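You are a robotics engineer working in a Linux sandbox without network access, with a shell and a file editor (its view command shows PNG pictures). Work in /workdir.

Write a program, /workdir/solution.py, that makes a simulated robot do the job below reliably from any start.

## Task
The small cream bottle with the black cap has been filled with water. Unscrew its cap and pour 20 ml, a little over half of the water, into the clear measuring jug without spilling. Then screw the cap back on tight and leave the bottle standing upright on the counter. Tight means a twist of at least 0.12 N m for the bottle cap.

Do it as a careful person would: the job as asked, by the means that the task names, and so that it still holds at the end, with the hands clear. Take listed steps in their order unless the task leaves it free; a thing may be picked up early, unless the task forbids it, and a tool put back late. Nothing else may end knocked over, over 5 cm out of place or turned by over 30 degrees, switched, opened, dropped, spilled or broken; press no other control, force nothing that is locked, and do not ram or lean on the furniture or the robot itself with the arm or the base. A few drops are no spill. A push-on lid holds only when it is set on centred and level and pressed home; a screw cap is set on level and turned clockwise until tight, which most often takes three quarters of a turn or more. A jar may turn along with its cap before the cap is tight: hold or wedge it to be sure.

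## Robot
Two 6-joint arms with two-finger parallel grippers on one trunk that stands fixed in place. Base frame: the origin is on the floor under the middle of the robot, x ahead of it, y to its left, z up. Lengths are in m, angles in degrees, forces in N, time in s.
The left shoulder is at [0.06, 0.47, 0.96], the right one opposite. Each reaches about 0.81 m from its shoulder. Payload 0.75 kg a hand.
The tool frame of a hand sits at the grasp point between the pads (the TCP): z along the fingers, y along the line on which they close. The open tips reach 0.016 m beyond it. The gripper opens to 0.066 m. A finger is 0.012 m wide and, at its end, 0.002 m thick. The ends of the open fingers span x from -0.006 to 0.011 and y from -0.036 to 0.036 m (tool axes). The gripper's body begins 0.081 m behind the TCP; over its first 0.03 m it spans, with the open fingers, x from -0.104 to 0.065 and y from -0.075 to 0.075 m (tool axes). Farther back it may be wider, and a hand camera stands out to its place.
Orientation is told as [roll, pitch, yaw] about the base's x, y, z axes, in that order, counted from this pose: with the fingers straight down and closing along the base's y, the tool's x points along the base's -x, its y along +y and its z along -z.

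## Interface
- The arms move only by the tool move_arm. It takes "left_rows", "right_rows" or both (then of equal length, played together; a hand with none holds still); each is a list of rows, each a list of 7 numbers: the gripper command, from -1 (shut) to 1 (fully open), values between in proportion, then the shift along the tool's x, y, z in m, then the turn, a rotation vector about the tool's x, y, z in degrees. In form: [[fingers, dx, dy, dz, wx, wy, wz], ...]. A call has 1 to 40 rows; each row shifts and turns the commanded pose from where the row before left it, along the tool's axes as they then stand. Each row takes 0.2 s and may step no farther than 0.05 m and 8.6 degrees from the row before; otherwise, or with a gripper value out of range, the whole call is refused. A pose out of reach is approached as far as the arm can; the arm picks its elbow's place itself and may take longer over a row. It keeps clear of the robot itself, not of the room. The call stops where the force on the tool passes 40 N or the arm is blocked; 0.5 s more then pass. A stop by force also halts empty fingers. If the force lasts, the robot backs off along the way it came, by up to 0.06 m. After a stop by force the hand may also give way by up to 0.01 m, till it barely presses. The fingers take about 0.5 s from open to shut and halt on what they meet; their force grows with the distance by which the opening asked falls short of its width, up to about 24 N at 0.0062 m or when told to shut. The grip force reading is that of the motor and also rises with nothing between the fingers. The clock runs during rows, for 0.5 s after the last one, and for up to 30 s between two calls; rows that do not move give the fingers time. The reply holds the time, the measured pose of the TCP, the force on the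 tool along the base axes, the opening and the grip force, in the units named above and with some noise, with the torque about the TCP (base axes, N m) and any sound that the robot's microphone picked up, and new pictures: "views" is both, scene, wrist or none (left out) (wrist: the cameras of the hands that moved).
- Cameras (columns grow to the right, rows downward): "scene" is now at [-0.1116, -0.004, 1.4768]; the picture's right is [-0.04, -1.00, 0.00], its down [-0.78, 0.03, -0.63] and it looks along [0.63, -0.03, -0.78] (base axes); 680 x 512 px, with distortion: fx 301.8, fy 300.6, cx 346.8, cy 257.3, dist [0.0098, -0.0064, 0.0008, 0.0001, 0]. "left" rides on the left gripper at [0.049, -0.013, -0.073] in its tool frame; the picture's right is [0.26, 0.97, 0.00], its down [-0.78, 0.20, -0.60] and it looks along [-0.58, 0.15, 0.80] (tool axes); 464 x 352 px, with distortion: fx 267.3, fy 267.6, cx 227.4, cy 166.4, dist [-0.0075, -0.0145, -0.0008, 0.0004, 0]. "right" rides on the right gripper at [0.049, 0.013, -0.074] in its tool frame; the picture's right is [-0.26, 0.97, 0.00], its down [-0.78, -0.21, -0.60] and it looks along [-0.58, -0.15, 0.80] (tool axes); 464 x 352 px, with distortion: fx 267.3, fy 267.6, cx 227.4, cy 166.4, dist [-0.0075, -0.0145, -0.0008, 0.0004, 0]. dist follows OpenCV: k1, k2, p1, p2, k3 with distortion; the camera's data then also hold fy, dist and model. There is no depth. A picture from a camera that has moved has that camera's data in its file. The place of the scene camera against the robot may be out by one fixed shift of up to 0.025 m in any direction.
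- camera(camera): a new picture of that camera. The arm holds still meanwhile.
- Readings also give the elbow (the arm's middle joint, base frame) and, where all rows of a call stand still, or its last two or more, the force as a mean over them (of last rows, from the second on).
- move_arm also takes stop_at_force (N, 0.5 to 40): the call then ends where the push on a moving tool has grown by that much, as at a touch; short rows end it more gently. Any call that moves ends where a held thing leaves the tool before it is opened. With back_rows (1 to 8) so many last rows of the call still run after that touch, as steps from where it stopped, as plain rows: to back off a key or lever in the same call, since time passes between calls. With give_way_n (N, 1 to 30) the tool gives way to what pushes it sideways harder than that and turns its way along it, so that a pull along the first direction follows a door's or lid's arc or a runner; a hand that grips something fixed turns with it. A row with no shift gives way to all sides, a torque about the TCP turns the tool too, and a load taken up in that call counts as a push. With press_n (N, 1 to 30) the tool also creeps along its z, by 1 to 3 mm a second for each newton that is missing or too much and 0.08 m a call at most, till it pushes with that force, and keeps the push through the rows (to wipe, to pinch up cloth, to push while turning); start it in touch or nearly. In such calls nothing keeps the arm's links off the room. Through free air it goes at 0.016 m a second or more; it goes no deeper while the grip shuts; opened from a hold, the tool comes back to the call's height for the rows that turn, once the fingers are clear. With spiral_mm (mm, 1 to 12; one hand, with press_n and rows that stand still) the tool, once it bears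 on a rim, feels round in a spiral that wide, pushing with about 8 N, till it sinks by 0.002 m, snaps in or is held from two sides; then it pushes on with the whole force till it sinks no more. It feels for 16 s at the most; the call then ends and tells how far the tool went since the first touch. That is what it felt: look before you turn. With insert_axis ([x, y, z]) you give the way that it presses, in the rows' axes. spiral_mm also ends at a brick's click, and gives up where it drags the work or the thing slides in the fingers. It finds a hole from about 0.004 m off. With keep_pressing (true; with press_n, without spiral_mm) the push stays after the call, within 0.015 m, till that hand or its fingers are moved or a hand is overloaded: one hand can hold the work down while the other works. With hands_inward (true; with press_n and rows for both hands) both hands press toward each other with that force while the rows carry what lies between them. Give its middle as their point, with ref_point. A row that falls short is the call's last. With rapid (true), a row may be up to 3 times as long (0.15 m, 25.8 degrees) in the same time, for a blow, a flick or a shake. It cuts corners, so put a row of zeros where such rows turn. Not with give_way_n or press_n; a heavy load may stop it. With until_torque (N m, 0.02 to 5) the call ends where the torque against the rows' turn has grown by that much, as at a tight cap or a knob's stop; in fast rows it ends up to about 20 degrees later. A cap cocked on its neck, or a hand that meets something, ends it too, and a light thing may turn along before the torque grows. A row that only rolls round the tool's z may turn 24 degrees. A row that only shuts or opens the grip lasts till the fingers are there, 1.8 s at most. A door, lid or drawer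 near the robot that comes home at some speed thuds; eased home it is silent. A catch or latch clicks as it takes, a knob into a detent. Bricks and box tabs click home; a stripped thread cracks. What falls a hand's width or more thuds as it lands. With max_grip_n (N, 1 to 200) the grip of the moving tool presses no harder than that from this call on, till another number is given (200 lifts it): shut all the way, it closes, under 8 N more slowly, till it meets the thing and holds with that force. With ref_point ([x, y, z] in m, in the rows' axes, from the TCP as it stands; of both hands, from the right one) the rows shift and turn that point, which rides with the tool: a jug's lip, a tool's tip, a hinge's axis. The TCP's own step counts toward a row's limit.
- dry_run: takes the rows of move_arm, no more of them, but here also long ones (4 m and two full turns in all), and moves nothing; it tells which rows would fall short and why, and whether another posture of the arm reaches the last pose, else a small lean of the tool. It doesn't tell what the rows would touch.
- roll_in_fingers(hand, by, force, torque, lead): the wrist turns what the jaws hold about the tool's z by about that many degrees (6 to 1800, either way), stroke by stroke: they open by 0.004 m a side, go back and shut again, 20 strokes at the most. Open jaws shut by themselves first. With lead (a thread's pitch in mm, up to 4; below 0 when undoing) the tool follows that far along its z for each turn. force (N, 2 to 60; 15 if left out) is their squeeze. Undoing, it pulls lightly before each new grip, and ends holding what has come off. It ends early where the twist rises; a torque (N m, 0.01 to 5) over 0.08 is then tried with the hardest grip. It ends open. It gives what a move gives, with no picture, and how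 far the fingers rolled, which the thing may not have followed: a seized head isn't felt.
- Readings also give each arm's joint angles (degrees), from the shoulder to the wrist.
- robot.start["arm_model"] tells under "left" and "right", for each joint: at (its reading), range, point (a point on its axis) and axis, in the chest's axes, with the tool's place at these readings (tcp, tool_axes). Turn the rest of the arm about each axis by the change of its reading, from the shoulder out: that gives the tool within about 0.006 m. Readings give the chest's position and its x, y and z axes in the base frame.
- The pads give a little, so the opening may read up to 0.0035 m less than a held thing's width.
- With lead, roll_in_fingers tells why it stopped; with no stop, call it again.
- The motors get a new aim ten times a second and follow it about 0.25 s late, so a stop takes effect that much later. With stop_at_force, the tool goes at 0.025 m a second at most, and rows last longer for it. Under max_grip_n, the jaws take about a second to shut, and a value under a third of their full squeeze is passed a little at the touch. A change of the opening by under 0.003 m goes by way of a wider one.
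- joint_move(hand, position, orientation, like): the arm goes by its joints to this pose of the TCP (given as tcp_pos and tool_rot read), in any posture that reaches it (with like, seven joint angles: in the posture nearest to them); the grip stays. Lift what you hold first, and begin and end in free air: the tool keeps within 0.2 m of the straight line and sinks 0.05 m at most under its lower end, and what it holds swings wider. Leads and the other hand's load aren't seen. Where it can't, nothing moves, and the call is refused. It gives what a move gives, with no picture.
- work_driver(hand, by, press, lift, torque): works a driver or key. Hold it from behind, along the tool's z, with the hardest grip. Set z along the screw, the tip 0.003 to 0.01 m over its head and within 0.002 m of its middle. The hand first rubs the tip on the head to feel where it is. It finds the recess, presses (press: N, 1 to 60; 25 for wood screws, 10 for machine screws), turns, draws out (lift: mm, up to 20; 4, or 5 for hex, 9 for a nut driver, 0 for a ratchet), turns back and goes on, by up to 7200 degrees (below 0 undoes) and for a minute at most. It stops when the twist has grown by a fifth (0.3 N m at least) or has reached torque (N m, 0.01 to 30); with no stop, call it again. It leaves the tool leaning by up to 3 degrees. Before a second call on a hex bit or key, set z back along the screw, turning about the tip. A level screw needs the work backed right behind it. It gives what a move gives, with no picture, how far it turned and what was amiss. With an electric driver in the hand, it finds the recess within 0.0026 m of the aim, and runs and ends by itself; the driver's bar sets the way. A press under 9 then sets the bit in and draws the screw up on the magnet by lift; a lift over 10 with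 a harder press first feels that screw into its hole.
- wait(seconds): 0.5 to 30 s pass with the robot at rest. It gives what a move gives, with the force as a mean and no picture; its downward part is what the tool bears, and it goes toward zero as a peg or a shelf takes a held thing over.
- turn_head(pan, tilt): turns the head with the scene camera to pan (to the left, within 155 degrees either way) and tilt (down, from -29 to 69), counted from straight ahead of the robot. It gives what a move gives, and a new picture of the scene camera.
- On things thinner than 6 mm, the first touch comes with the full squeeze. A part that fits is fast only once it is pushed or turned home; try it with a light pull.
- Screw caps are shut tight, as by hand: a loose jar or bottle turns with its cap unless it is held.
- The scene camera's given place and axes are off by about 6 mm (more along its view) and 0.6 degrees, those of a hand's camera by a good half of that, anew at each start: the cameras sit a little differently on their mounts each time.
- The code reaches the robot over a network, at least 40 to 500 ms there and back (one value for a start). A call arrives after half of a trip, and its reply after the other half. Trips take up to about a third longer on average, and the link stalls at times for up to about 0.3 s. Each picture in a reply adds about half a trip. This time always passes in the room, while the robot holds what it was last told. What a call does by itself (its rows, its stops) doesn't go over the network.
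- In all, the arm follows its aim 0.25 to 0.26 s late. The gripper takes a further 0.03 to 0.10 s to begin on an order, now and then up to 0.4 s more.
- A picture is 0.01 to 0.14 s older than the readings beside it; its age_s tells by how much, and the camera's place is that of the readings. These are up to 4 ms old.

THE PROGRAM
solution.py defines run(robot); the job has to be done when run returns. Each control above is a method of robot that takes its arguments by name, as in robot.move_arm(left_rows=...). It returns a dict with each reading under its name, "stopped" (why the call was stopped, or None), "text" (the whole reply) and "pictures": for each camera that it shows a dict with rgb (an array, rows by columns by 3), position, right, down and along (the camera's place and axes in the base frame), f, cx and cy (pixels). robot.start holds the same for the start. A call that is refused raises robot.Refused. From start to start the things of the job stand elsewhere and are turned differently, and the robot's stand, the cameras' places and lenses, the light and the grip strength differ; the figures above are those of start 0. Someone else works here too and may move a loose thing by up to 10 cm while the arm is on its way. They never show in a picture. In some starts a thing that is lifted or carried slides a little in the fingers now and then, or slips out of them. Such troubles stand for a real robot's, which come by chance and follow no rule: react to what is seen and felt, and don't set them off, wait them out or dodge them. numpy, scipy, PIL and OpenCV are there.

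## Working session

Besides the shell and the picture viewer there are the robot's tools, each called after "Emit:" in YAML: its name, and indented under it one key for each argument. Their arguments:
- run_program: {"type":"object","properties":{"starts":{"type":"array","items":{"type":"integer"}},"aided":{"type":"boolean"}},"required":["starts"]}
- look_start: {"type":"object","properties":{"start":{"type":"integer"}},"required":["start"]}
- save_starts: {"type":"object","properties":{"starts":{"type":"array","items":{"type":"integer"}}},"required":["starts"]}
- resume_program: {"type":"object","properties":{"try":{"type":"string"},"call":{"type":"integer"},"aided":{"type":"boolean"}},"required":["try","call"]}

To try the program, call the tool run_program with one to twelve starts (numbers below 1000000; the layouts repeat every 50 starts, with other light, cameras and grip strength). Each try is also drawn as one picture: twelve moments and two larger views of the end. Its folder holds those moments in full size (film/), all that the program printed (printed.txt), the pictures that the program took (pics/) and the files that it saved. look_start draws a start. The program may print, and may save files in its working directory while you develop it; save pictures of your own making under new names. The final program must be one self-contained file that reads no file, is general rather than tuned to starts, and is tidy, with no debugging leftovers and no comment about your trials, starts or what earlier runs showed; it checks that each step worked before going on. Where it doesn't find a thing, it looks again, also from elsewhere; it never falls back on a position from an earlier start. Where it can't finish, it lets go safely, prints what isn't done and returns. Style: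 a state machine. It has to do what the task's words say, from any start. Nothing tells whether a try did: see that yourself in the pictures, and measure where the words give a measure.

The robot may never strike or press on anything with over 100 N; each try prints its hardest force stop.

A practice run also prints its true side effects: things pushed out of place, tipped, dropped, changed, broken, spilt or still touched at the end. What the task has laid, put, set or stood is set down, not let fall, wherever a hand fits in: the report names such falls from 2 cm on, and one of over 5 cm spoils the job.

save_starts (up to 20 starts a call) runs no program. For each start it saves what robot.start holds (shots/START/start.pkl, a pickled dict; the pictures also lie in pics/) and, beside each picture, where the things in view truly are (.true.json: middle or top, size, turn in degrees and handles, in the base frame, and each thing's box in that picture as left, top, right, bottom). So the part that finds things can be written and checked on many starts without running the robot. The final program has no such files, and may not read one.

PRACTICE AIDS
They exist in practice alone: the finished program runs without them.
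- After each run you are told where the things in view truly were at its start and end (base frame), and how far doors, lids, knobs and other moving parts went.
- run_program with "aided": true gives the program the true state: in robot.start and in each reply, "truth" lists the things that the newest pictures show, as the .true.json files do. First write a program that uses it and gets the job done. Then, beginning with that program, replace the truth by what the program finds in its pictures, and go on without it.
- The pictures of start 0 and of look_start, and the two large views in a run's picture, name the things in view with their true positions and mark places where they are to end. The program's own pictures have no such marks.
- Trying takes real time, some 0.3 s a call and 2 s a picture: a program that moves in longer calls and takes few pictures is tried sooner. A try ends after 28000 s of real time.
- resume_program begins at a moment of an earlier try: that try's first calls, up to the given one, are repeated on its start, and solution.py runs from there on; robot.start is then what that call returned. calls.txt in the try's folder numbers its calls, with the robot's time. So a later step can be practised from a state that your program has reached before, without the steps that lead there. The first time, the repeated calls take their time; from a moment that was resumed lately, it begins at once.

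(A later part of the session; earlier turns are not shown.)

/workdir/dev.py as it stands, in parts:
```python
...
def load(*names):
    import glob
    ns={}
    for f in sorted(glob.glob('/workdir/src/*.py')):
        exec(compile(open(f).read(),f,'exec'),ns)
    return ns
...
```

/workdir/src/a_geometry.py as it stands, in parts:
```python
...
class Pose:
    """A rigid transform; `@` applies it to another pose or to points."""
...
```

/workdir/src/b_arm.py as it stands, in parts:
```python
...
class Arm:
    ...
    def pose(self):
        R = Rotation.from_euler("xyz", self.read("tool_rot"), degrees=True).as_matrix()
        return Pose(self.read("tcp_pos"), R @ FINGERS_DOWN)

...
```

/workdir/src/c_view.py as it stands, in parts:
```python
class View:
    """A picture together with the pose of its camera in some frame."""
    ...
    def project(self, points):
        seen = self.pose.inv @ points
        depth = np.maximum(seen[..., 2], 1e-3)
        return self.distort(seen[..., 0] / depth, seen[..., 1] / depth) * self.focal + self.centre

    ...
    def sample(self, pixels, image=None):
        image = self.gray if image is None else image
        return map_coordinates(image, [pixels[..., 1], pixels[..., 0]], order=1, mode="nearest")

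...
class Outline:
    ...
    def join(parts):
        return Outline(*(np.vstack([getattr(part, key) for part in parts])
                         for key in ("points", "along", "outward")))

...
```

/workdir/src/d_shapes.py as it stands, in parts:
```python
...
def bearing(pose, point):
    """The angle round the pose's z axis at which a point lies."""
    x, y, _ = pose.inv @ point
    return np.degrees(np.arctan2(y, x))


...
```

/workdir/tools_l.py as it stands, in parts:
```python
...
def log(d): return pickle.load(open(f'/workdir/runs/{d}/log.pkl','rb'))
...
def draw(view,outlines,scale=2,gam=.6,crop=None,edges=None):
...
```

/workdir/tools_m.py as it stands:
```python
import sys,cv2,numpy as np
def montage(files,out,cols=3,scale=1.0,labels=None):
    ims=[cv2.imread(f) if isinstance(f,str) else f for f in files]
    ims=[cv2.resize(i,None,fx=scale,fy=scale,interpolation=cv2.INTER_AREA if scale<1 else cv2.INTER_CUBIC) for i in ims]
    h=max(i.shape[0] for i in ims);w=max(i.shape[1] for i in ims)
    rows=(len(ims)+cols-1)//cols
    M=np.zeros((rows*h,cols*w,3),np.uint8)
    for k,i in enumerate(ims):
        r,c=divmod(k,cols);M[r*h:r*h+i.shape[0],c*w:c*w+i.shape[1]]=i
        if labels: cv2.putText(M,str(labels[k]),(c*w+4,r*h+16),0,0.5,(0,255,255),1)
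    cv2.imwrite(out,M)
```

```bash
cd /workdir && cat src/g_job.py
```

```text
HAND_OVER = np.array([0.285, 0.185, 1.125])
SIDE_BY_SIDE = 50
BODY_GRIP = np.array([0, 0, -0.053])
POUR_HEIGHT = 1.045
STROKE = 165
HEAD_POSES = [(0, 50), (-25, 52), (20, 52), (-10, 64), (0, 38), (-45, 45), (40, 45)]


class Job:
    def __init__(self, robot):
        self.robot, self.reading = robot, dict(robot.start)
        self.left, self.right = Arm(self, "left"), Arm(self, "right")
        self.jug = self.bottle = self.style = None
        self.head_error = 0.0

    def call(self, name, **arguments):
        reply = getattr(self.robot, name)(**arguments)
        self.reading.update(reply)
        return reply

    def note(self, *what):
        pass

    def scene(self, pan, tilt):
        view = View(self.call("turn_head", pan=pan, tilt=tilt)["pictures"]["scene"])
        view.pose = view.pose.shifted(self.head_error * Z)
        return view

    def park(self, arm):
        arm.sweep(arm.facing(arm.kin.shoulder + [0.22, 0, 0.19], 0))

    def locate_jug(self, head_poses=HEAD_POSES):
        """Look for the jug; the known size of its foot also tells the head camera's true height."""
        for pan, tilt in head_poses:
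            view = self.scene(pan, tilt)
            found = find_jug(view)
            if found:
                foot = view.pose.p + (found[0] - view.pose.p) * JUG_FOOT / found[1]
                self.head_error += COUNTER - foot[2]
                self.jug = np.r_[foot[:2], COUNTER]
                self.note("jug", self.jug, self.head_error)
                return True
        return False

    def cap_grasp(self, cap, lean, yaw):
        """The left tool's pose for gripping a cap that stands at this pose."""
        plain = self.left.facing(cap @ [0, 0, -0.0075], lean, yaw)
        return Pose(plain.p, swing(Z, cap.axis) @ plain.R) @ Pose([0, 0, -0.009])

    def choose_style(self, cap):
        """The lean and yaw that reach the cap with least ado, and keep the fingers off the jug."""
        fingers = np.vstack([*finger_solids(0.05), [(0.065, 0, -0.081), (0.03, 0.075, -0.081), (0.03, -0.075, -0.081)]])
        styles = []
        for lean in (0, 20, 30, 40, 50):
            for yaw in (0, -20, 20, -40, 40, -60, 60)[:5 if lean else 7]:
                points = self.cap_grasp(cap, lean, yaw) @ fingers
                low = points[points[:, 2] < COUNTER + JUG_HEIGHT + 0.02]
                room = np.linalg.norm((low - self.jug)[:, :2], axis=1).min()
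                styles.append((lean + abs(yaw) / 5 + 1500 * max(0, 0.135 - room), lean, yaw))
        for _, lean, yaw in sorted(styles):
            grasp = self.cap_grasp(cap, lean, yaw)
            if self.left.reaches(grasp) and self.left.reaches(grasp.shifted(0.06 * Z)):
                return lean, yaw
        raise Setback("the bottle is out of reach")

    def high_over(self, grasp):
        """A pose of the left hand from which the bottle clears the jug, as near over the grasp as can be."""
        inward = unit((self.left.kin.shoulder - grasp.p) * [1, 1, 0])
        for pull in np.arange(0, 0.2, 0.02):
            pose = grasp.shifted(0.18 * Z + pull * inward)
            if self.left.reaches(pose):
                break
        return pose

    def see_cap(self, cap, reach, least=0.55):
        """Where the left camera sees the shut cap, given where it should be."""
        view, tool = self.left.look(), self.left.pose
        pose, share = track(view, head_outline, tool.inv @ cap, reach)
        self.note("cap", pose, share)
        if share < least:
            raise Setback("the cap is not where it should be")
        return tool @ pose

    def close_in(self, cap, style, backs, level=False):
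        """Bring the open left fingers round the cap, looking at each step; gives the cap's pose."""
        plain = Pose(cap.p, cap.R)
        for back in backs:
            aim = cap if level else Pose(cap.p, plain.R)
            self.left.go(self.cap_grasp(aim, *style) @ Pose([0, 0, -back]), 0.001 + back / 25)
            cap = self.see_cap(Pose(cap.p, plain.R), 0.006 + back / 10)
        return cap

    def grip(self, arm, width):
        arm.fingers(0)
        self.note("gap", arm.gap)
        if not width - 0.006 < arm.gap < width + 0.002:
            raise Setback(f"the {arm.side} hand missed its grip")

    def prepare(self):
        for arm in (self.left, self.right):
            self.park(arm)
            arm.calibrate()
        return "survey"

    def survey(self):
        if not self.locate_jug():
            raise Setback("the jug was not found")
        for pan, tilt in HEAD_POSES:
            found = find_bottles(self.scene(pan, tilt))
            if found and found[0][1] > 0.5:
                self.bottle = Pose(found[0][0])
                self.note("bottle", *found[0])
                return "pick_up"
        raise Setback("the bottle was not found")

    def pick_up(self):
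        hand = self.left
        hand.sweep(self.cap_grasp(self.bottle, *self.choose_style(self.bottle)) @ Pose([0.05, 0, -0.11]))
        view = hand.look()
        view.pose = hand.pose @ hand.mount
        fits = [track(view, head_outline, Pose(top), 0.02) for top, _ in find_caps(view, self.bottle.p[2])[:4]
                if np.linalg.norm(top - self.bottle.p) < 0.16]
        self.note("fits", fits)
        cap, share = max(fits, key=lambda fit: fit[1], default=(None, 0))
        if share < 0.7:
            raise Setback("the bottle is no longer where it was")
        self.locate_jug(HEAD_POSES[:1])
        self.style = self.choose_style(Pose(cap.p))
        self.note("style", self.style)
        hand.fingers(0.05)
        self.bottle = self.close_in(Pose(cap.p), self.style, (0.07, 0.03, 0))
        self.cap_in_hand = hand.pose.inv @ self.bottle
        self.grip(hand, 0.024)
        self.grasp = hand.pose
        hand.line(hand.aim.shifted(0.05 * Z), 0.01)
        self.cap_in_hand = hand.pose.inv @ self.see_cap(hand.pose @ self.cap_in_hand, 0.003)
        return "carry"

    def carry(self):
        hand = self.left
        hand.sweep(self.high_over(self.grasp), 0.025)
        goal = self.cap_grasp(Pose(HAND_OVER), self.style[0], -SIDE_BY_SIDE)
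        hand.sweep(goal, 0.025)
        hand.settle(goal, 0.003)
        self.cap_in_hand = hand.pose.inv @ self.see_cap(hand.pose @ self.cap_in_hand, 0.003, 0.3)
        return "hand_over"

    def hand_over(self):
        left, right = self.left, self.right
        self.offset = np.zeros(3)

        def bottle():
            return (left.pose @ self.cap_in_hand).shifted(self.offset)

        def body_grasp(back):
            return right.facing(bottle() @ BODY_GRIP, 90) @ Pose([0, 0, -back])

        shape = behind(shut_outline, BODY, *(self.cap_in_hand.inv @ finger for finger in finger_solids(left.gap)))
        right.sweep(body_grasp(0.12))
        for back, reach in ((0.12, 0.04), (0.085, 0.005), (0.05, 0.003)):
            right.go(body_grasp(back), 0.003)
            pose, share = track(right.look(), shape, right.pose.inv @ bottle(), reach, 1.5)
            if share > 0.55:
                self.offset = self.offset + (right.pose @ pose).p - bottle().p
            elif back == 0.12:
                raise Setback("the right camera does not see the cap")
            self.note("side", self.offset * 1000, share)
        upright = self.style[0] == 0
        if upright:
            looks = []
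            for twist in (135, 45, -45, -135):
                left.roll_to(twist)
                looks.append((right.look(), right.pose.inv @ bottle()))
            view, pose = looks[-1]
            window = find_window(looks)
            twist = (left.twist + window - bearing(pose, view.pose.p) + 180) % 360 - 180
            self.note("window", window, twist)
            left.roll_to(np.clip(twist, -170, 170))
        right.go(body_grasp(0), 0.0015, 0.01)
        right.look()
        self.grip(right, 0.031)
        self.hold = right.pose
        self.cap = left.pose @ self.cap_in_hand
        left.fingers(0.05)
        left.line(left.aim @ Pose([0, 0, -0.035]), 0.01)
        return "unscrew" if upright else "regrip"

    def regrip(self):
        """Take the cap from straight above, so that the left hand can turn the bottle."""
        left, right = self.left, self.right
        self.style = (0, -SIDE_BY_SIDE)
        left.sweep(self.cap_grasp(Pose(self.cap.p), *self.style) @ Pose([0, 0, -0.04]), 0.02)
        cap = self.close_in(Pose(self.cap.p), self.style, (0.04, 0.02, 0))
        self.cap_in_hand = left.pose.inv @ cap
        self.grip(left, 0.024)
        right.fingers(0.066)
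        right.line(right.aim @ Pose([0, 0, -0.12]), 0.015)
        self.cap_in_hand = left.pose.inv @ self.see_cap(left.pose @ self.cap_in_hand, 0.003, 0.3)
        return "hand_over"

    def centre_on_cap(self, backs):
        self.left.roll_to(0)
        self.cap = self.close_in(Pose(self.cap.p), (0, 0), backs, level=True)
        self.cap_in_hand = self.left.pose.inv @ self.cap

    def unscrew(self):
        left, right = self.left, self.right
        self.centre_on_cap((0.03, 0.015, 0, 0))
        right.look()
        self.seat = left.pose
        left.roll_to(STROKE)
        self.grip(left, 0.024)
        left.look()
        left.roll_to(-STROKE, 10, -0.009)
        left.look()
        left.line(left.aim @ Pose([0, 0, -0.015]), 0.004)
        left.look()
        right.look()
        left.line(left.aim @ Pose([0, 0, -0.025]), 0.01)
        left.roll_to(0)
        left.look()
        right.look()
        return "go_to_jug"

    def pouring_pose(self):
        """The right tool's pose, still upright, from which the tipped mouth comes over the jug's middle."""
        mouth = np.r_[self.jug[:2], POUR_HEIGHT]
        for yaw in (0, 20, -20, 40, -40):
            pose = self.right.facing(mouth, 90, yaw)
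            for _ in range(3):
                pose = self.right.facing(mouth - 0.055 * pose.R[:, 1], 90, yaw)
            joints = self.right.posture(pose)
            if self.right.reaches(pose) and joints[2] < 168:
                return pose
        raise Setback("the jug is out of reach")

    def go_to_jug(self):
        left, right = self.left, self.right
        left.sweep(left.facing(HAND_OVER + [-0.03, 0.2, 0.04], 0), 0.025)
        self.locate_jug(HEAD_POSES[:2])
        right.sweep(self.pouring_pose().shifted(0.02 * Z), 0.025)
        self.locate_jug(HEAD_POSES[:2])
        right.go(self.pouring_pose(), 0.003)
        return "pour"

    def pour(self):
        right = self.right
        right.look()
        for tilt in (82, 87, 91):
            right.roll_to(-65, 6)
            right.roll_to(-tilt, 1.5)
            self.call("wait", seconds=5)
            right.look()
            self.scene(-20, 45)
            right.roll_to(0, 5)
            self.call("wait", seconds=1.5)
            right.look()
        return "come_back"

    def see_neck(self, neck, reach):
        """Where the left camera sees the open bottle, as the pose that its cap has when shut."""
        view, tool = self.left.look(), self.left.pose
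        if (self.cap_in_hand.inv @ tool.inv @ neck).p[2] < -0.015:
            self.cap_in_hand, share = track(view, cap_outline, self.cap_in_hand, 0, 1.0)
            self.note("own", self.cap_in_hand, share)
        view.hide(self.cap_in_hand @ CAP)
        pose, share = track(view, ring_outline, tool.inv @ neck, reach, 0.3)
        self.note("neck", self.cap_in_hand.inv @ pose, share)
        if share < 0.4:
            raise Setback("the bottle's neck is not where it should be")
        return tool @ pose

    def come_back(self):
        left, right = self.left, self.right
        right.sweep(self.hold, 0.025)
        right.settle(self.hold)
        right.look()
        left.sweep(self.seat @ Pose([0, 0, -0.05]), 0.025)
        return "set_cap_on"

    def set_cap_on(self):
        left, neck = self.left, self.cap

        def over(lift):
            return Pose(neck @ [0, 0, lift] - self.seat.R @ self.cap_in_hand.p, self.seat.R)

        for lift, reach in ((0.045, 0.012), (0.03, 0.004), (0.018, 0.002), (0.018, 0.002), (0.01, 0.002)):
            left.go(over(lift), 0.0007)
            neck = self.see_neck(Pose(neck.p, self.cap.R), reach)
        left.settle(over(0.001), 0.002, 2)
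        self.cap = self.see_neck(neck, 0.002)
        self.right.look()
        return "screw_on"

    def twist_felt(self):
        return -self.left.read("torque") @ self.left.pose.axis

    def screw_on(self):
        left = self.left
        left.roll_to(STROKE, 8, 0.004, until_torque=0.15)
        self.note("turned", left.twist, self.twist_felt())
        left.look()
        left.fingers(0.05)
        self.centre_on_cap((0, 0))
        left.roll_to(-STROKE)
        self.note("free", self.twist_felt())
        left.roll_to(8 - STROKE, 4)
        free = self.twist_felt()
        self.grip(left, 0.024)
        felt = [0]
        while left.twist < STROKE and min(felt[-2:]) < 0.22:
            left.roll_to(left.twist + (12 if felt[-1] < 0.05 else 4), 4)
            felt.append(self.twist_felt() - free)
        self.note("turned", left.twist, free, np.array(felt))
        self.right.look()
        left.look()
        return "take_back"

    def take_back(self):
        left, right = self.left, self.right
        left.rest()
        right.fingers(0.066)
        right.line(right.aim @ Pose([0, 0, -0.12]), 0.015)
        self.park(right)
        left.roll_to(0)
        self.cap_in_hand = left.pose.inv @ self.see_cap(left.pose @ self.cap_in_hand, 0.004, 0.5)
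        return "put_down"

    def choose_spot(self):
        """A bare place on the counter, clear of the jug, as near as can be to where the bottle stood."""
        self.locate_jug(HEAD_POSES[:2])
        view, spots = self.scene(*HEAD_POSES[0]), []
        counter = counter_colour(view)
        for foot in np.c_[grid((0.12, 0.015), (0.16, 0.02)) + [0.39, 0.18], np.full(17 * 17, COUNTER)]:
            bare = bare_share(view, foot + circles([(10, 0), (30, 0), (50, 0)], 16), counter)
            crowded = max(0, 0.2 - np.linalg.norm(foot - self.jug))
            spots.append((np.linalg.norm((foot - self.bottle.p)[:2]) + (1 - bare) + 5 * crowded, *foot))
        for _, *foot in sorted(spots):
            if self.left.reaches(self.cap_grasp(Pose(foot + (BOTTLE_HEIGHT + 0.08) * Z), 0, 0)):
                return np.array(foot)

    def put_down(self):
        hand = self.left
        top = self.choose_spot() + BOTTLE_HEIGHT * Z
        grasp = self.cap_grasp(Pose(top), 0, 0)
        self.note("spot", top)
        hand.sweep(self.high_over(grasp), 0.025)
        hand.sweep(grasp.shifted(0.06 * Z), 0.02)
        hand.go(grasp.shifted(0.035 * Z), 0.003, 0.01)
        hand.look()
        sinks = []
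        for step in range(16):
            height = hand.pose.p[2]
            hand.line(hand.aim.shifted(-0.005 * Z), 0.0025)
            sinks.append(1000 * (height - hand.pose.p[2]))
            if sinks[-1] < 2 and max(sinks) > 3.5:
                break
        self.note("down", (hand.pose.p - grasp.p) * 1000, np.array(sinks))
        hand.look()
        self.say("touch")
        hand.rest()
        hand.fingers(0.05)
        cap = hand.pose @ self.cap_in_hand
        hand.line(hand.aim @ Pose([0, 0, -0.05]), 0.01)
        cap = self.see_cap(Pose(cap.p), 0.012)
        hand.sweep(self.high_over(grasp))
        self.park(hand)
        self.scene(0, 50)
        return "done"
```

```bash
cd /workdir && cat dev.py exp.py full.py tools_l.py py; cat tmp/lv.py
```

```text
import pickle,sys,os,time,traceback
import numpy as np
class Rec:
    def __init__(s,robot):
        s._r=robot;s.Refused=robot.Refused;s.start=robot.start;s.log=[('start',{},robot.start)]
    def __getattr__(s,n):
        f=getattr(s._r,n)
        def g(**k):
            r=f(**k);s.log.append((n,k,r));return r
        return g
    def save(s):
        pickle.dump(s.log,open('log.pkl','wb'))
def load(*names):
    import glob
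    ns={}
    for f in sorted(glob.glob('/workdir/src/*.py')):
        exec(compile(open(f).read(),f,'exec'),ns)
    return ns
def recorded(fn):
    def run(robot):
        r=Rec(robot)
        try: fn(r)
        except Exception: traceback.print_exc(file=sys.stdout)
        finally: r.save()
    return run
import dev,pickle,sys
globals().update(dev.load())
np.set_printoptions(precision=4,suppress=True,linewidth=200)
KEEP=('aim','grip','sag','mount','mount_share')
def plain(x):
    if isinstance(x,Pose): return ('Pose',x.p.copy(),x.R.copy())
    if isinstance(x,np.ndarray): return x.copy()
    if isinstance(x,list): return [plain(y) for y in x]
    return x
def unplain(x):
    if isinstance(x,list): return [unplain(y) for y in x]
    return Pose(x[1],x[2]) if isinstance(x,tuple) and len(x)==3 and isinstance(x[0],str) and x[0]=='Pose' else x
def fmt(x):
    if isinstance(x,(float,np.floating)): return f'{x:.4g}'
    if isinstance(x,(list,tuple)): return '('+' '.join(fmt(y) for y in x)+')'
    if isinstance(x,np.ndarray): return '['+' '.join(f'{y:.1f}' if np.abs(x).max()>3 else f'{y:.3f}' for y in x.ravel())+']'
    if isinstance(x,Pose): return fmt(x.p*1000)+fmt(x.axis)
    return str(x)
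class Dev(Job):
    def call(s,n,**k):
        r=Job.call(s,n,**k)
        r['aims']={a.side:(a.aim.p,a.aim.R) for a in (s.left,s.right)}
        r['mounts']={a.side:(a.mount.p,a.mount.R) for a in (s.left,s.right)}
        if r['stopped']: print(len(s.robot.log)-1,n,'STOP',r['stopped'])
        w=[l for l in words(r) if not l.startswith(('time','taken','left joints','right joints','stopped'))]
        if w: print(len(s.robot.log)-1,'WORDS',w)
        return r
    def note(s,*w): print(len(s.robot.log)-1,*[fmt(x) for x in w])
    def mark(s,name):
        s.robot.log[-1][2]['job']=({k:plain(v) for k,v in vars(s).items() if k not in ('robot','reading','left','right') and not isinstance(v,View)},{a.side:{k:plain(getattr(a,k)) for k in KEEP} for a in (s.left,s.right)})
        s.say('== '+name)
    def truth(s): return {t['name']:t for t in s.reading.get('truth',[])}
    def say(s,tag,full=False):
        if not full: return print(len(s.robot.log)-1,tag,"t",s.reading["time"],*[fmt((np.array(t["centre"]),t.get("tilt"),t.get("yaw"))) for t in s.reading.get("truth",[]) if "shower" in t["name"]])
        print(len(s.robot.log)-1,tag,'t',s.reading['time'],*[f"{a.side[0]} {fmt(a.pose.p)} {a.gap}" for a in (s.left,s.right)],*[fmt((t['name'][:7],np.array(t['centre']),t.get('tilt'),t.get('yaw'))) for t in s.reading.get('truth',[]) if 'bottle' in t['name'] or 'jug' in t['name']])
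def resumed(robot,run,i,cls=Dev):
    Lg=pickle.load(open(f'/workdir/runs/{run}/log.pkl','rb'))
    st=dict(Lg[0][2])
    for n,k,r in Lg[1:i+1]: st.update(r)
    st.update({k:v for k,v in robot.start.items() if k.startswith(('left_','right_'))})
    robot.start=Lg[0][2];j=cls(robot);j.reading=st;robot.log[:]=Lg[:i+1]
    a,b=st['job']
    for k,v in a.items(): setattr(j,k,unplain(v))
    for A in (j.left,j.right):
        for k,v in b[A.side].items(): setattr(A,k,unplain(v))
    return j
def quiet(): sys.stdout=open('out.txt','w',buffering=1)
def words(r): return [l for l in r['text'].split('\n') if not l.startswith(('left_','right_','chest','head'))]
import sys;sys.path.insert(0,'/workdir')
from exp import *
@dev.recorded
def run(robot):
    quiet()
    j=Dev(robot)
    s='prepare'
    while s!='done': s=getattr(j,s)();j.mark(s)
import pickle,glob,sys
sys.path.insert(0,'/workdir')
from tools_m import *
import dev
def log(d): return pickle.load(open(f'/workdir/runs/{d}/log.pkl','rb'))
def pics(L,cam=None):
    return [(i,c,p,r) for i,(n,k,r) in enumerate(L) for c,p in r.get('pictures',{}).items() if cam in (None,c)]
def bgr(p,gam=1): 
    i=p['rgb'][:,:,::-1].copy()
    return i if gam==1 else (255*(i/255.)**gam).astype('uint8')
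def sheet(d,cam=None,lo=1,hi=9999,cols=4,scale=1,gam=.7,out='/workdir/tmp/a.png',ids=None):
    P=[x for x in pics(log(d),cam) if lo<=x[0]<=hi and (ids is None or x[0] in ids)]
    montage([cv2.resize(bgr(p,gam),(464,352),interpolation=cv2.INTER_AREA) for i,c,p,r in P],out,cols,scale,[f'{i} {c}' for i,c,p,r in P])
def draw(view,outlines,scale=2,gam=.6,crop=None,edges=None):
    im=cv2.resize(bgr(view.picture,gam),None,fx=scale,fy=scale,interpolation=cv2.INTER_CUBIC)
    for k,(o,pose) in enumerate(outlines):
        px=view.project(pose@(o.points if hasattr(o,'points') else o))
        for u in px:
            if np.all(np.abs(u)<3000): cv2.circle(im,tuple(int(v) for v in np.round(((u+.5)*scale-.5)*8)),7,[(0,0,255),(0,255,0),(255,128,0),(0,255,255)][k%4],-1,cv2.LINE_AA,3)
    if crop is not None:
        x,y,w,h=crop;x=int(np.clip(x,0,im.shape[1]/scale-w));y=int(np.clip(y,0,im.shape[0]/scale-h));im=im[int(y*scale):int((y+h)*scale),int(x*scale):int((x+w)*scale)]
    return np.ascontiguousarray(im)
def state(L,i):
    s={}
    for n,k,r in L[:i+1]: s.update(r)
    return s
globals().update(dev.load())
np.set_printoptions(precision=3,suppress=True,linewidth=200)
def tool(st,h): return Pose(st[h+'_tcp_pos'],Rotation.from_euler("xyz",st[h+"_tool_rot"],degrees=True).as_matrix()@FINGERS_DOWN)
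def hview(Lg,i,h=None):
    st=state(Lg,i);h=h or list(Lg[i][2]['pictures'])[0];v=View(Lg[i][2]['pictures'][h],Pose(*st['mounts'][h]))
    for f in finger_solids(st[h+'_finger_gap']): v.hide(f)
    return v,st
def tru(st,n): return [t for t in st['truth'] if n in t['name']][0]
import json
def shot(s,cam='scene'):
    st=pickle.load(open(f'/workdir/shots/{s}/start.pkl','rb'));T=json.load(open(glob.glob(f'/workdir/shots/{s}/**/*scene*.true.json',recursive=True)[0]))
    st['truth']=[x for x in T.values() if isinstance(x,list) and x and isinstance(x[0],dict)][0];return st
def unplain(x):
    if isinstance(x,list): return [unplain(y) for y in x]
    return Pose(x[1],x[2]) if isinstance(x,tuple) and len(x)==3 and isinstance(x[0],str) and x[0]=='Pose' else x
def runs(*pre): return [d.split('/')[-1] for p in pre for d in sorted(glob.glob(f'/workdir/runs/{p}_start*'),key=lambda d:int(d.split('start')[-1]))]
def jobs(L): return [(i,{k:unplain(v) for k,v in r['job'][0].items()}) for i,(n,k,r) in enumerate(L) if 'job' in r]
#!/bin/bash
cd /workdir; f=$1; shift; exec python -c "import sys;sys.path.insert(0,'/workdir');exec(compile(open('$f').read(),'$f','exec'))" "$@"
from tools_l import *
D=[]
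for d in runs('018','020'):
    L=log(d);m=[i for i,(n,k,r) in enumerate(L) if n=='wait']
    if len(m)<6: continue
    ids=[m[0]-3,m[1]+1,m[3]+1,m[5]+1];tl=[0]+[tru(state(L,m[k]+1),'shower')['tilt'] for k in (0,2,4)]
    for i,t in zip(ids,tl):
        v,st=hview(L,i,'right');g=st['right_finger_gap']
        sh=ring_outline if t>79 else behind(ring_outline,circles([(14.2,-60),(14.2,-36 if t<77 else -42)]))
        p,s=track(v,sh,Pose([-.051,0,-.005+(g-.0265)/.25],swing(Z,-X)),.006,2)
        D.append((d,i,t,v.picture,(v.pose.p,v.pose.R),(p.p,p.R),s,g))
        print(d[3:],i,t,np.round(p.p*1000,1),np.round(p.axis[1:],2),round(s,2),g,end=' | ' if t!=tl[-1] else '\n')
pickle.dump(D,open('tmp/levels.pkl','wb'))
ims=[];lab=[]
for d,i,t,pic,m,p,s,g in D:
    v=View(pic,Pose(*m));p=Pose(*p)
    px=wall(v,p,bearing(p,v.pose.p)+np.arange(-55,55.1,1),np.arange(.07,0.01,-.0002),.0142)
    im=v.colours(px)[...,::-1];im=(255*np.clip(im/np.percentile(im,98),0,1)).astype('uint8');ims.append(im);lab.append(f'{d[9:]}:{t}')
    for h in range(20,70,10): cv2.line(im,(0,int((70-h)/.2)),(8,int((70-h)/.2)),(0,0,255),1)
montage(ims,'tmp/a.png',16,1,lab)
```

```bash
cd /workdir && cat tools_m.py; ./py tmp/lv.py > /dev/null; ls runs | tail -20; cat runs/020_start2/out.txt
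```

```text
import sys,cv2,numpy as np
def montage(files,out,cols=3,scale=1.0,labels=None):
    ims=[cv2.imread(f) if isinstance(f,str) else f for f in files]
    ims=[cv2.resize(i,None,fx=scale,fy=scale,interpolation=cv2.INTER_AREA if scale<1 else cv2.INTER_CUBIC) for i in ims]
    h=max(i.shape[0] for i in ims);w=max(i.shape[1] for i in ims)
    rows=(len(ims)+cols-1)//cols
    M=np.zeros((rows*h,cols*w,3),np.uint8)
    for k,i in enumerate(ims):
        r,c=divmod(k,cols);M[r*h:r*h+i.shape[0],c*w:c*w+i.shape[1]]=i
        if labels: cv2.putText(M,str(labels[k]),(c*w+4,r*h+16),0,0.5,(0,255,255),1)
    cv2.imwrite(out,M)
017_start1
017_start5
017_start8
018_start0
018_start1
018_start5
018_start8
019_start1
020_start10
020_start11
020_start12
020_start13
020_start14
020_start15
020_start2
020_start3
020_start4
020_start6
020_start7
020_start9
4 == survey t 4.7 ([0.311 0.356 0.845] 0 -132)
5 jug [0.399 -0.160 0.800] -0.02429
6 bottle [0.320 0.357 0.892] 0.7651
6 == pick_up t 10.3 ([0.311 0.356 0.845] 0 -132)
8 fits (([304.3 350.2 891.9][0.055 0.052 0.997] 0.9778) ([245.9 300.1 916.3][0.054 -0.005 0.998] 0.2333))
9 jug [0.402 -0.161 0.800] -0.02069
9 style (0 0)
13 cap [-0.9 3.7 70.9][-0.047 0.071 -0.996] 0.9889
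17 cap [-1.2 2.9 30.5][-0.033 0.067 -0.997] 0.9778
21 cap [-0.716 2.123 0.867][-0.013 0.061 -0.998] 0.9889
22 gap 0.0222
24 cap [-0.643 0.502 0.481][-0.009 0.040 -0.999] 1
24 == carry t 41.1 ([0.308 0.359 0.887] 2 -131)
29 cap [-0.891 0.512 0.660][-0.016 0.038 -0.999] 1
29 == hand_over t 51.3 ([0.288 0.182 1.074] 5 154)
32 side [-22.4 11.7 9.6] 0.8727
36 side [-19.9 8.3 9.5] 0.8889
40 side [-18.0 7.5 9.8] 0.84
48 window 342 71.18
54 gap 0.0273
56 == unscrew t 101.9 ([0.283 0.182 1.074] 6 136)
60 cap [2.5 -3.1 29.7][-0.084 0.008 -0.996] 0.7
63 cap [-0.7 2.0 17.9][-0.027 0.001 -1.000] 0.7222
68 cap [-0.403 0.092 0.922][0.013 0.008 -1.000] 0.7444
70 cap [-0.416 0.003 0.927][0.016 0.004 -1.000] 0.7222
73 gap 0.0222
83 == go_to_jug t 145.7 ([0.281 0.182 1.077] 6 136)
86 jug [0.405 -0.162 0.800] -0.01717
88 jug [0.398 -0.160 0.800] -0.02443
91 == pour t 169.5 ([0.439 -0.221 1.039] 5 98)
116 == come_back t 243.3 ([0.439 -0.222 1.041] 5 98)
123 == set_cap_on t 259.7 ([0.288 0.180 1.073] 5 136)
129 own [1.238 0.188 1.231][0.013 0.001 -1.000] 0.7407
129 neck [3.3 -2.4 -47.4][0.007 0.003 1.000] 0.8116
137 own [1.165 0.208 1.290][0.010 -0.000 -1.000] 0.6852
137 neck [0.6 -0.1 -28.9][0.001 0.002 1.000] 0.8333
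141 own [1.166 0.222 1.306][0.010 -0.001 -1.000] 0.6415
141 neck [1.1 0.3 -17.0][-0.002 0.005 1.000] 0.9333
147 own [1.165 0.225 1.317][0.009 -0.003 -1.000] 0.6415
147 neck [0.1 -0.0 -18.1][0.005 0.005 1.000] 0.898
151 neck [0.8 -0.4 -10.7][-0.001 0.012 1.000] 1
155 neck [-0.2 -0.0 -3.1][0.003 0.004 1.000] 1
156 == screw_on t 301.1 ([0.287 0.180 1.072] 5 136)
157 turned 164.6 0.08325
164 cap [-0.200 -0.141 1.358][-0.066 -0.011 -0.998] 0.7222
168 cap [-0.602 0.036 1.216][-0.021 -0.004 -1.000] 0.7
169 free 0.01564
171 gap 0.0224
191 turned -60.2 -0.0301 [0.000 0.020 0.067 0.069 0.078 0.061 0.061 0.038 0.059 0.069 0.052 0.033 0.115 0.052 0.083 0.105 0.205 0.195 0.212 0.295 0.281]
193 == take_back t 366.6 ([0.286 0.180 1.073] 7 137)
199 cap [1.761 -0.180 1.771][-0.008 -0.031 -0.999] 1
199 == put_down t 382.1 ([0.287 0.182 1.073] 7 76)
200 jug [0.402 -0.161 0.800] -0.0199
201 spot [0.315 0.340 0.893]
216 down [4.4 -1.5 2.0] [1.3 3.5 4.5 5.0 4.8 4.1 4.8 5.5 0.7]
217 touch t 420.1 ([0.322 0.342 0.845] 5 97)
221 cap [-3.7 3.9 41.9][-0.027 0.074 -0.997] 0.9889
224 == done t 433.6 ([0.325 0.345 0.845] 0 97)
```

View /workdir/tmp/a.png

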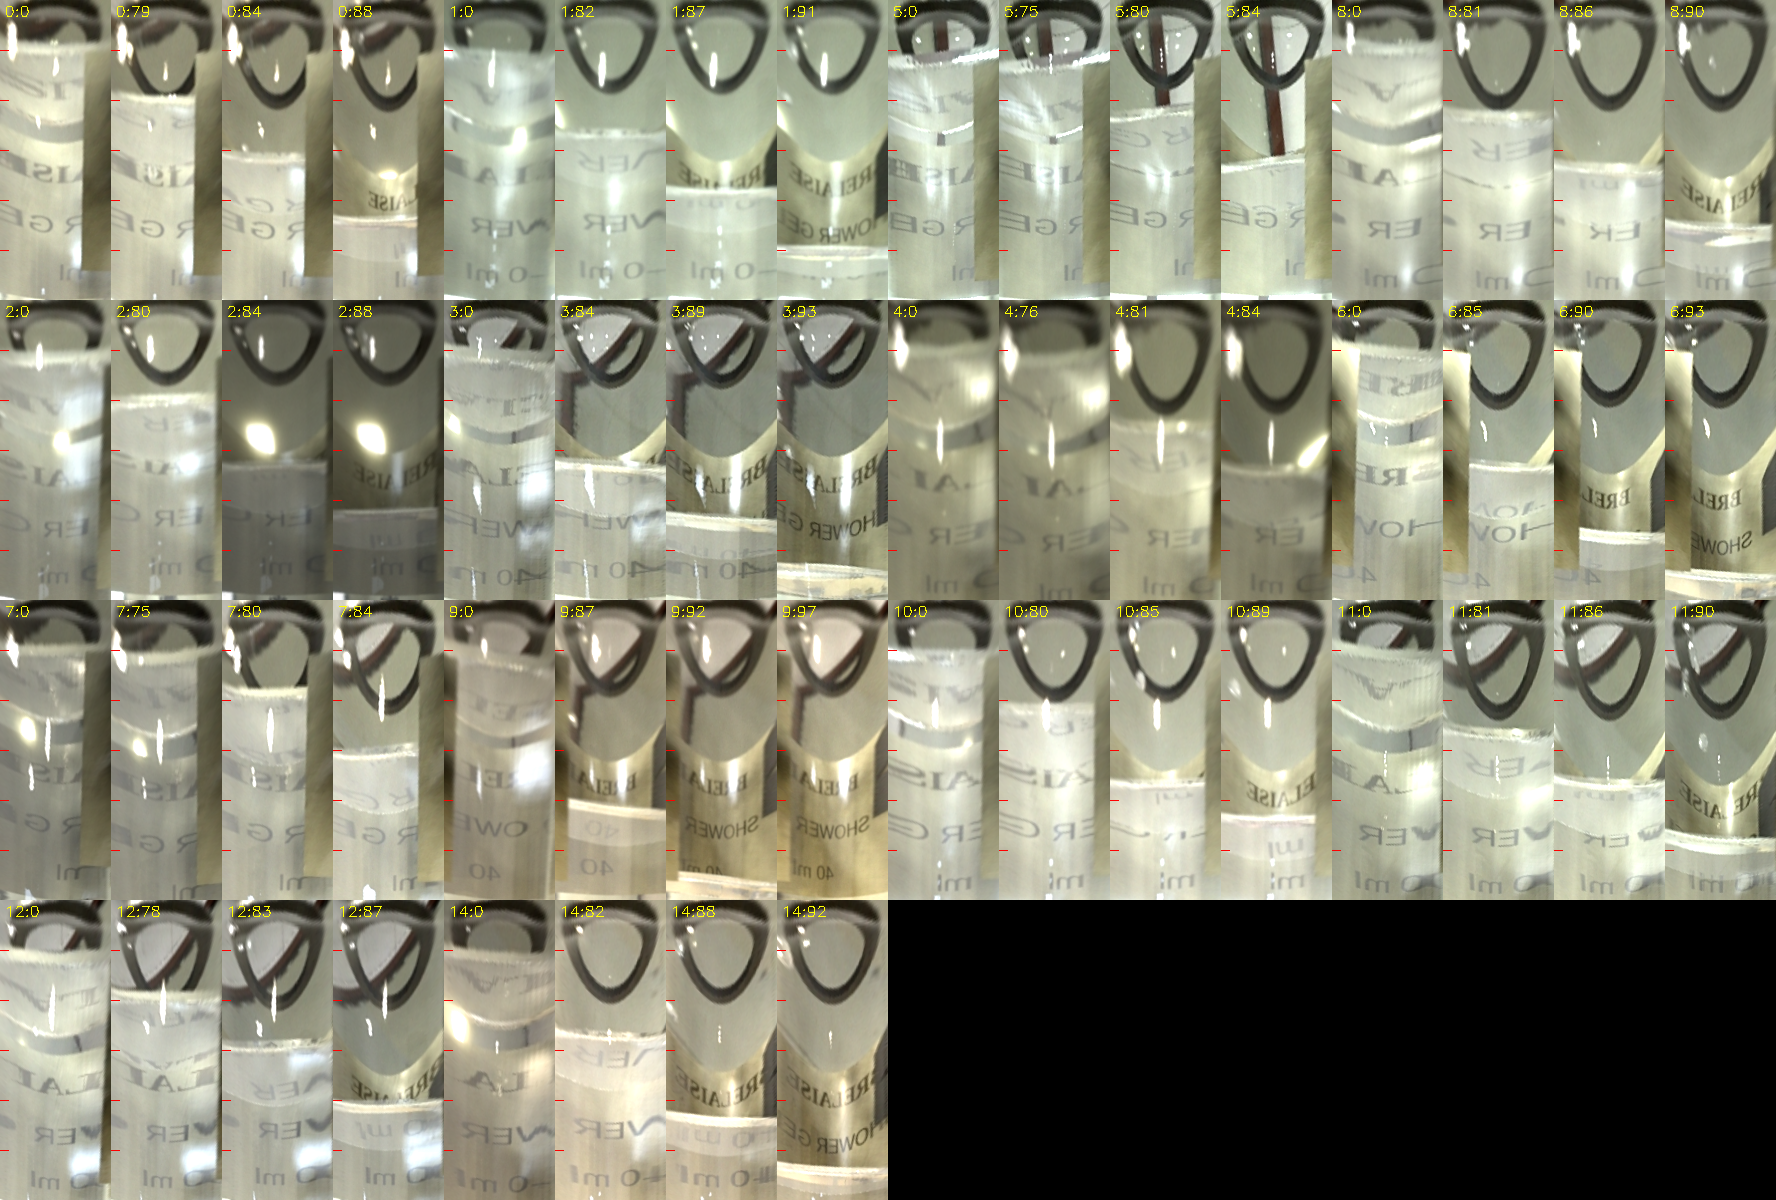

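```bash
cd /workdir && cat > tmp/lv2.py <<'EOF'
from tools_l import *
D=pickle.load(open('tmp/levels.pkl','rb'))
BORE=.0142
def level_scores(view,pose):
    angles=np.arange(-36,37,3.)
    heights=np.arange(.066,.006,-.0002)
    facing=bearing(pose,view.pose.p)
    light=np.log(view.gray+10)
    out=[]
    slopes=np.arange(-.16,.161,.02)
    for slope in slopes:
        a,h=np.meshgrid(np.radians(angles),heights)
        h=h+slope*BORE*np.sin(a)
        pts=np.stack([BORE*np.cos(a+np.radians(facing)),BORE*np.sin(a+np.radians(facing)),h-BOTTLE_HEIGHT],-1)
        im=view.sample(view.project(pose@pts),light)
        from scipy.ndimage import gaussian_filter1d
        rise=gaussian_filter1d(im,3,axis=0,order=1)*7.5
        out.append(np.sort(rise,axis=1)[:,3:-8].mean(axis=1))
    return heights,slopes,np.array(out)
ims=[];lab=[]
for d,i,t,pic,m,p,s,g in D:
    v=View(pic,Pose(*m));p=Pose(*p)
    H,S,sc=level_scores(v,p);b=sc.max(0)
    pk=[k for k in range(1,len(b)-1) if b[k]==b[max(0,k-8):k+9].max()]
    pk=sorted(pk,key=lambda k:-b[k])[:3]
    print(d[9:],t,' '.join(f'{H[k]*1000:.1f}/{b[k]:.2f}/{S[sc[:,k].argmax()]:.2f}' for k in pk))
EOF
./py tmp/lv2.py
```

```text
0 0 61.8/0.56/-0.04 10.2/0.27/-0.02 41.8/0.16/-0.04
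0 79 51.0/0.65/-0.02 9.2/0.27/-0.02 62.4/0.18/0.16
0 84 8.8/0.26/-0.00 39.4/0.21/-0.00 62.2/0.17/0.16
0 88 8.8/0.23/-0.00 27.0/0.23/0.04 48.8/0.14/0.16
1 0 60.0/0.27/-0.08 9.8/0.15/-0.02 65.4/0.07/0.12
1 82 10.2/0.17/-0.00 43.8/0.15/-0.02 52.0/0.12/0.16
1 87 32.4/0.35/-0.00 10.2/0.19/-0.00 52.0/0.13/0.16
1 91 21.2/0.39/-0.00 10.2/0.18/-0.04 52.0/0.14/0.16
5 0 10.2/0.55/0.04 58.2/0.28/0.14 45.2/0.04/0.02
5 75 10.2/0.53/0.02 57.4/0.22/0.12 46.0/0.06/-0.16
5 80 11.0/0.53/0.02 48.2/0.17/-0.02 53.4/0.12/-0.12
5 84 11.0/0.55/0.02 38.4/0.21/0.10 53.4/0.15/-0.14
8 0 8.6/0.30/-0.00 61.8/0.30/-0.06 64.8/0.23/0.02
8 81 48.2/0.40/-0.02 8.2/0.30/0.02 65.0/0.21/0.02
8 86 8.4/0.30/-0.02 64.6/0.22/0.02 37.4/0.22/-0.04
8 90 8.2/0.30/-0.02 64.6/0.21/-0.00 25.4/0.18/-0.04
2 0 59.8/0.30/-0.00 9.8/0.17/-0.02 65.2/0.06/0.16
2 80 51.4/0.32/0.02 11.2/0.17/-0.02 39.6/0.05/-0.04
2 84 11.2/0.20/-0.02 53.8/0.19/0.16 44.6/0.10/-0.16
2 88 28.4/0.42/0.04 11.2/0.19/-0.00 53.8/0.19/0.16
3 0 60.4/0.23/-0.04 9.2/0.16/-0.02 41.6/0.09/-0.00
3 84 53.6/0.35/0.12 39.0/0.20/0.16 10.4/0.16/-0.00
3 89 26.8/0.49/-0.06 53.6/0.37/0.16 10.2/0.16/-0.00
3 93 17.2/0.56/-0.04 53.6/0.39/0.10 39.2/0.08/0.16
4 0 61.2/0.30/-0.00 7.6/0.23/-0.00 41.2/0.08/-0.14
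4 76 59.6/0.29/0.06 64.6/0.08/-0.00 40.2/0.06/-0.08
4 81 46.0/0.25/-0.00 7.0/0.21/-0.06 65.0/0.10/0.16
4 84 7.4/0.21/-0.06 37.6/0.19/0.16 48.4/0.15/0.02
6 0 61.0/0.33/-0.08 9.0/0.19/-0.04 41.4/0.07/0.04
6 85 37.4/0.21/-0.02 8.0/0.20/-0.06 49.4/0.14/0.16
6 90 24.0/0.43/-0.06 8.8/0.20/-0.04 50.0/0.15/0.06
6 93 15.8/0.52/-0.04 8.4/0.18/-0.06 49.6/0.16/0.12
7 0 61.2/0.44/-0.00 47.4/0.11/0.12 11.2/0.09/0.08
7 75 60.0/0.45/0.06 44.2/0.09/0.16 8.4/0.06/0.16
7 80 52.6/0.47/-0.00 9.0/0.09/0.10 31.6/0.04/-0.02
7 84 39.8/0.15/0.08 65.4/0.13/0.16 8.8/0.11/0.10
9 0 10.4/0.16/-0.04 65.4/0.13/-0.04 40.4/0.10/0.10
9 87 29.2/0.46/-0.08 51.6/0.26/0.16 11.2/0.16/-0.00
9 92 15.0/0.52/-0.12 51.6/0.27/0.16 22.8/0.09/0.10
9 97 10.4/0.30/0.10 51.6/0.29/0.16 22.8/0.08/0.10
10 0 60.4/0.27/-0.00 8.0/0.20/0.02 41.0/0.09/0.12
10 80 50.2/0.30/0.14 8.2/0.22/0.02 11.4/0.05/0.16
10 85 8.2/0.23/0.02 50.8/0.17/0.16 34.0/0.11/-0.02
10 89 27.2/0.24/-0.00 8.2/0.22/0.02 50.8/0.18/-0.16
11 0 60.6/0.30/-0.06 65.2/0.22/0.16 7.6/0.16/-0.06
11 81 44.4/0.29/-0.06 65.0/0.23/0.16 7.6/0.17/-0.04
11 86 34.2/0.24/0.02 65.0/0.20/0.16 7.4/0.17/-0.06
11 90 22.8/0.44/-0.06 65.0/0.20/0.14 7.8/0.17/-0.04
12 0 59.8/0.26/-0.00 65.0/0.20/0.16 8.6/0.12/-0.04
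12 78 52.0/0.61/0.02 65.2/0.19/0.16 8.8/0.15/-0.04
12 83 41.8/0.23/0.08 49.6/0.22/0.02 65.2/0.16/0.16
12 87 29.6/0.33/0.02 49.6/0.25/0.04 65.2/0.17/0.16
14 0 59.8/0.33/-0.06 7.6/0.17/-0.04 46.6/0.06/-0.06
14 82 43.6/0.20/-0.08 8.8/0.17/-0.02 50.4/0.16/0.12
14 88 26.8/0.45/-0.04 8.6/0.17/-0.04 50.6/0.16/0.16
14 92 16.8/0.55/-0.04 50.6/0.18/0.04 8.6/0.16/-0.02
```

```bash
cd /workdir && cat > tmp/lv2.py <<'EOF'
from tools_l import *
from scipy.ndimage import gaussian_filter1d
D=pickle.load(open('tmp/levels.pkl','rb'))
BORE=.0142
def level_scores(view,pose,lo,hi,wide,sig,ridge):
    angles=np.radians(np.linspace(-wide,wide,25))
    heights=np.arange(.066,.013,-.0002)
    facing=np.radians(bearing(pose,view.pose.p))
    light=np.log(view.gray+10)
    out=[]
    slopes=np.arange(-.16,.161,.02)
    for slope in slopes:
        a,h=np.meshgrid(angles,heights)
        h=h+slope*BORE*np.sin(a)
        pts=np.stack([BORE*np.cos(a+facing),BORE*np.sin(a+facing),h-BOTTLE_HEIGHT],-1)
        im=view.sample(view.project(pose@pts),light)
        rise=gaussian_filter1d(im,sig,axis=0,order=1)*2.5*sig
        out.append(np.sort(rise,axis=1)[:,lo:hi].mean(axis=1))
    return heights,slopes,np.array(out)
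T=[61.8,51,39.4,27,60,43.8,32.4,21.2,58.2,57.4,48.2,38.4,61.8,48.2,37.4,25.4,59.8,51.4,37.5,28.4,60.4,39,26.8,17.2,61.2,59.6,46,37.6,61,37.4,24,15.8,61.2,60,52.6,39.8,59,29.2,15,None,60.4,50.2,34,27.2,60.6,44.4,34.2,22.8,59.8,52,41.8,29.6,59.8,43.6,26.8,16.8]
for cfg in [(3,17,36,3,0),(2,10,36,3,0),(3,12,45,3,0),(2,10,45,3,0),(3,12,45,2,0),(4,12,52,2,0),(4,12,52,3,0),(3,12,45,1.5,0)]:
  R=[]
  for (d,i,t,pic,m,p,s,g),tr in zip(D,T):
    if tr is None: continue
    v=View(pic,Pose(*m));p=Pose(*p)
    H,S,sc=level_scores(v,p,*cfg);b=sc.max(0)
    near=np.abs(H*1000-tr)<2
    good=b[near].max();bad=b[np.abs(H*1000-tr)>3.5]
    R.append((good/max(bad.max(),.01),d[9:],t,good,H[np.abs(H*1000-tr)>3.5][bad.argmax()]*1000))
  R.sort()
  print(cfg,' '.join(f'{r[1]}:{r[2]} {r[0]:.2f} {r[3]:.2f}@{r[4]:.0f} |' for r in R[:6]))
EOF
./py tmp/lv2.py
```

```text
(3, 17, 36, 3, 0) 2:84 -0.01 -0.00@54 | 3:84 0.56 0.20@54 | 10:85 0.63 0.11@51 | 9:0 0.78 0.10@65 | 8:90 0.89 0.18@65 | 8:86 1.00 0.22@65 |
(2, 10, 36, 3, 0) 2:84 -1.13 -0.06@54 | 3:84 0.49 0.12@54 | 9:0 0.75 0.05@65 | 8:90 1.26 0.14@64 | 3:0 1.27 0.09@42 | 3:89 1.60 0.43@54 |
(3, 12, 45, 3, 0) 2:84 -0.34 -0.01@46 | 9:0 0.68 0.08@65 | 3:84 1.05 0.16@54 | 11:81 1.14 0.22@65 | 4:84 1.25 0.09@65 | 11:86 1.25 0.21@65 |
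(2, 10, 45, 3, 0) 2:84 -1.70 -0.04@45 | 4:84 0.75 0.03@65 | 9:0 0.84 0.07@65 | 3:84 1.26 0.11@54 | 11:81 1.54 0.20@65 | 11:86 2.18 0.18@65 |
(3, 12, 45, 2, 0) 9:0 0.48 0.05@65 | 2:84 0.73 0.02@46 | 4:84 1.04 0.07@65 | 11:81 1.29 0.20@65 | 11:86 1.31 0.16@65 | 8:86 1.42 0.16@65 |
(4, 12, 52, 2, 0) 9:0 0.50 0.06@65 | 4:84 0.78 0.04@65 | 2:84 1.10 0.02@55 | 11:81 1.49 0.17@65 | 12:83 1.85 0.15@50 | 11:86 1.92 0.19@65 |
(4, 12, 52, 3, 0) 2:84 0.00 0.00@53 | 9:0 0.72 0.08@65 | 4:84 0.73 0.05@65 | 7:84 1.29 0.11@65 | 11:81 1.49 0.21@65 | 6:85 1.59 0.06@65 |
(3, 12, 45, 1.5, 0) 9:0 0.46 0.05@66 | 4:84 1.03 0.06@65 | 8:86 1.46 0.13@65 | 2:84 1.51 0.03@46 | 11:81 1.64 0.18@65 | 11:86 1.74 0.15@65 |
```

```bash
cd /workdir && cat > tmp/lv3.py <<'EOF'
from tools_l import *
D=pickle.load(open('tmp/levels.pkl','rb'))
ims=[];lab=[]
for d,i,t,pic,m,p,s,g in D:
    if f'{d[9:]}:{t}' not in ('2:84','9:0','4:84','11:81','3:84','10:85'): continue
    v=View(pic,Pose(*m));p=Pose(*p)
    im=draw(v,[(RING,p)],2,.7,(120,0,280,300));ims.append(im);lab.append(f'{d[9:]}:{t}')
montage(ims,'tmp/a.png',3,1,lab)
EOF
./py tmp/lv3.py
```

```text
(no output)
```

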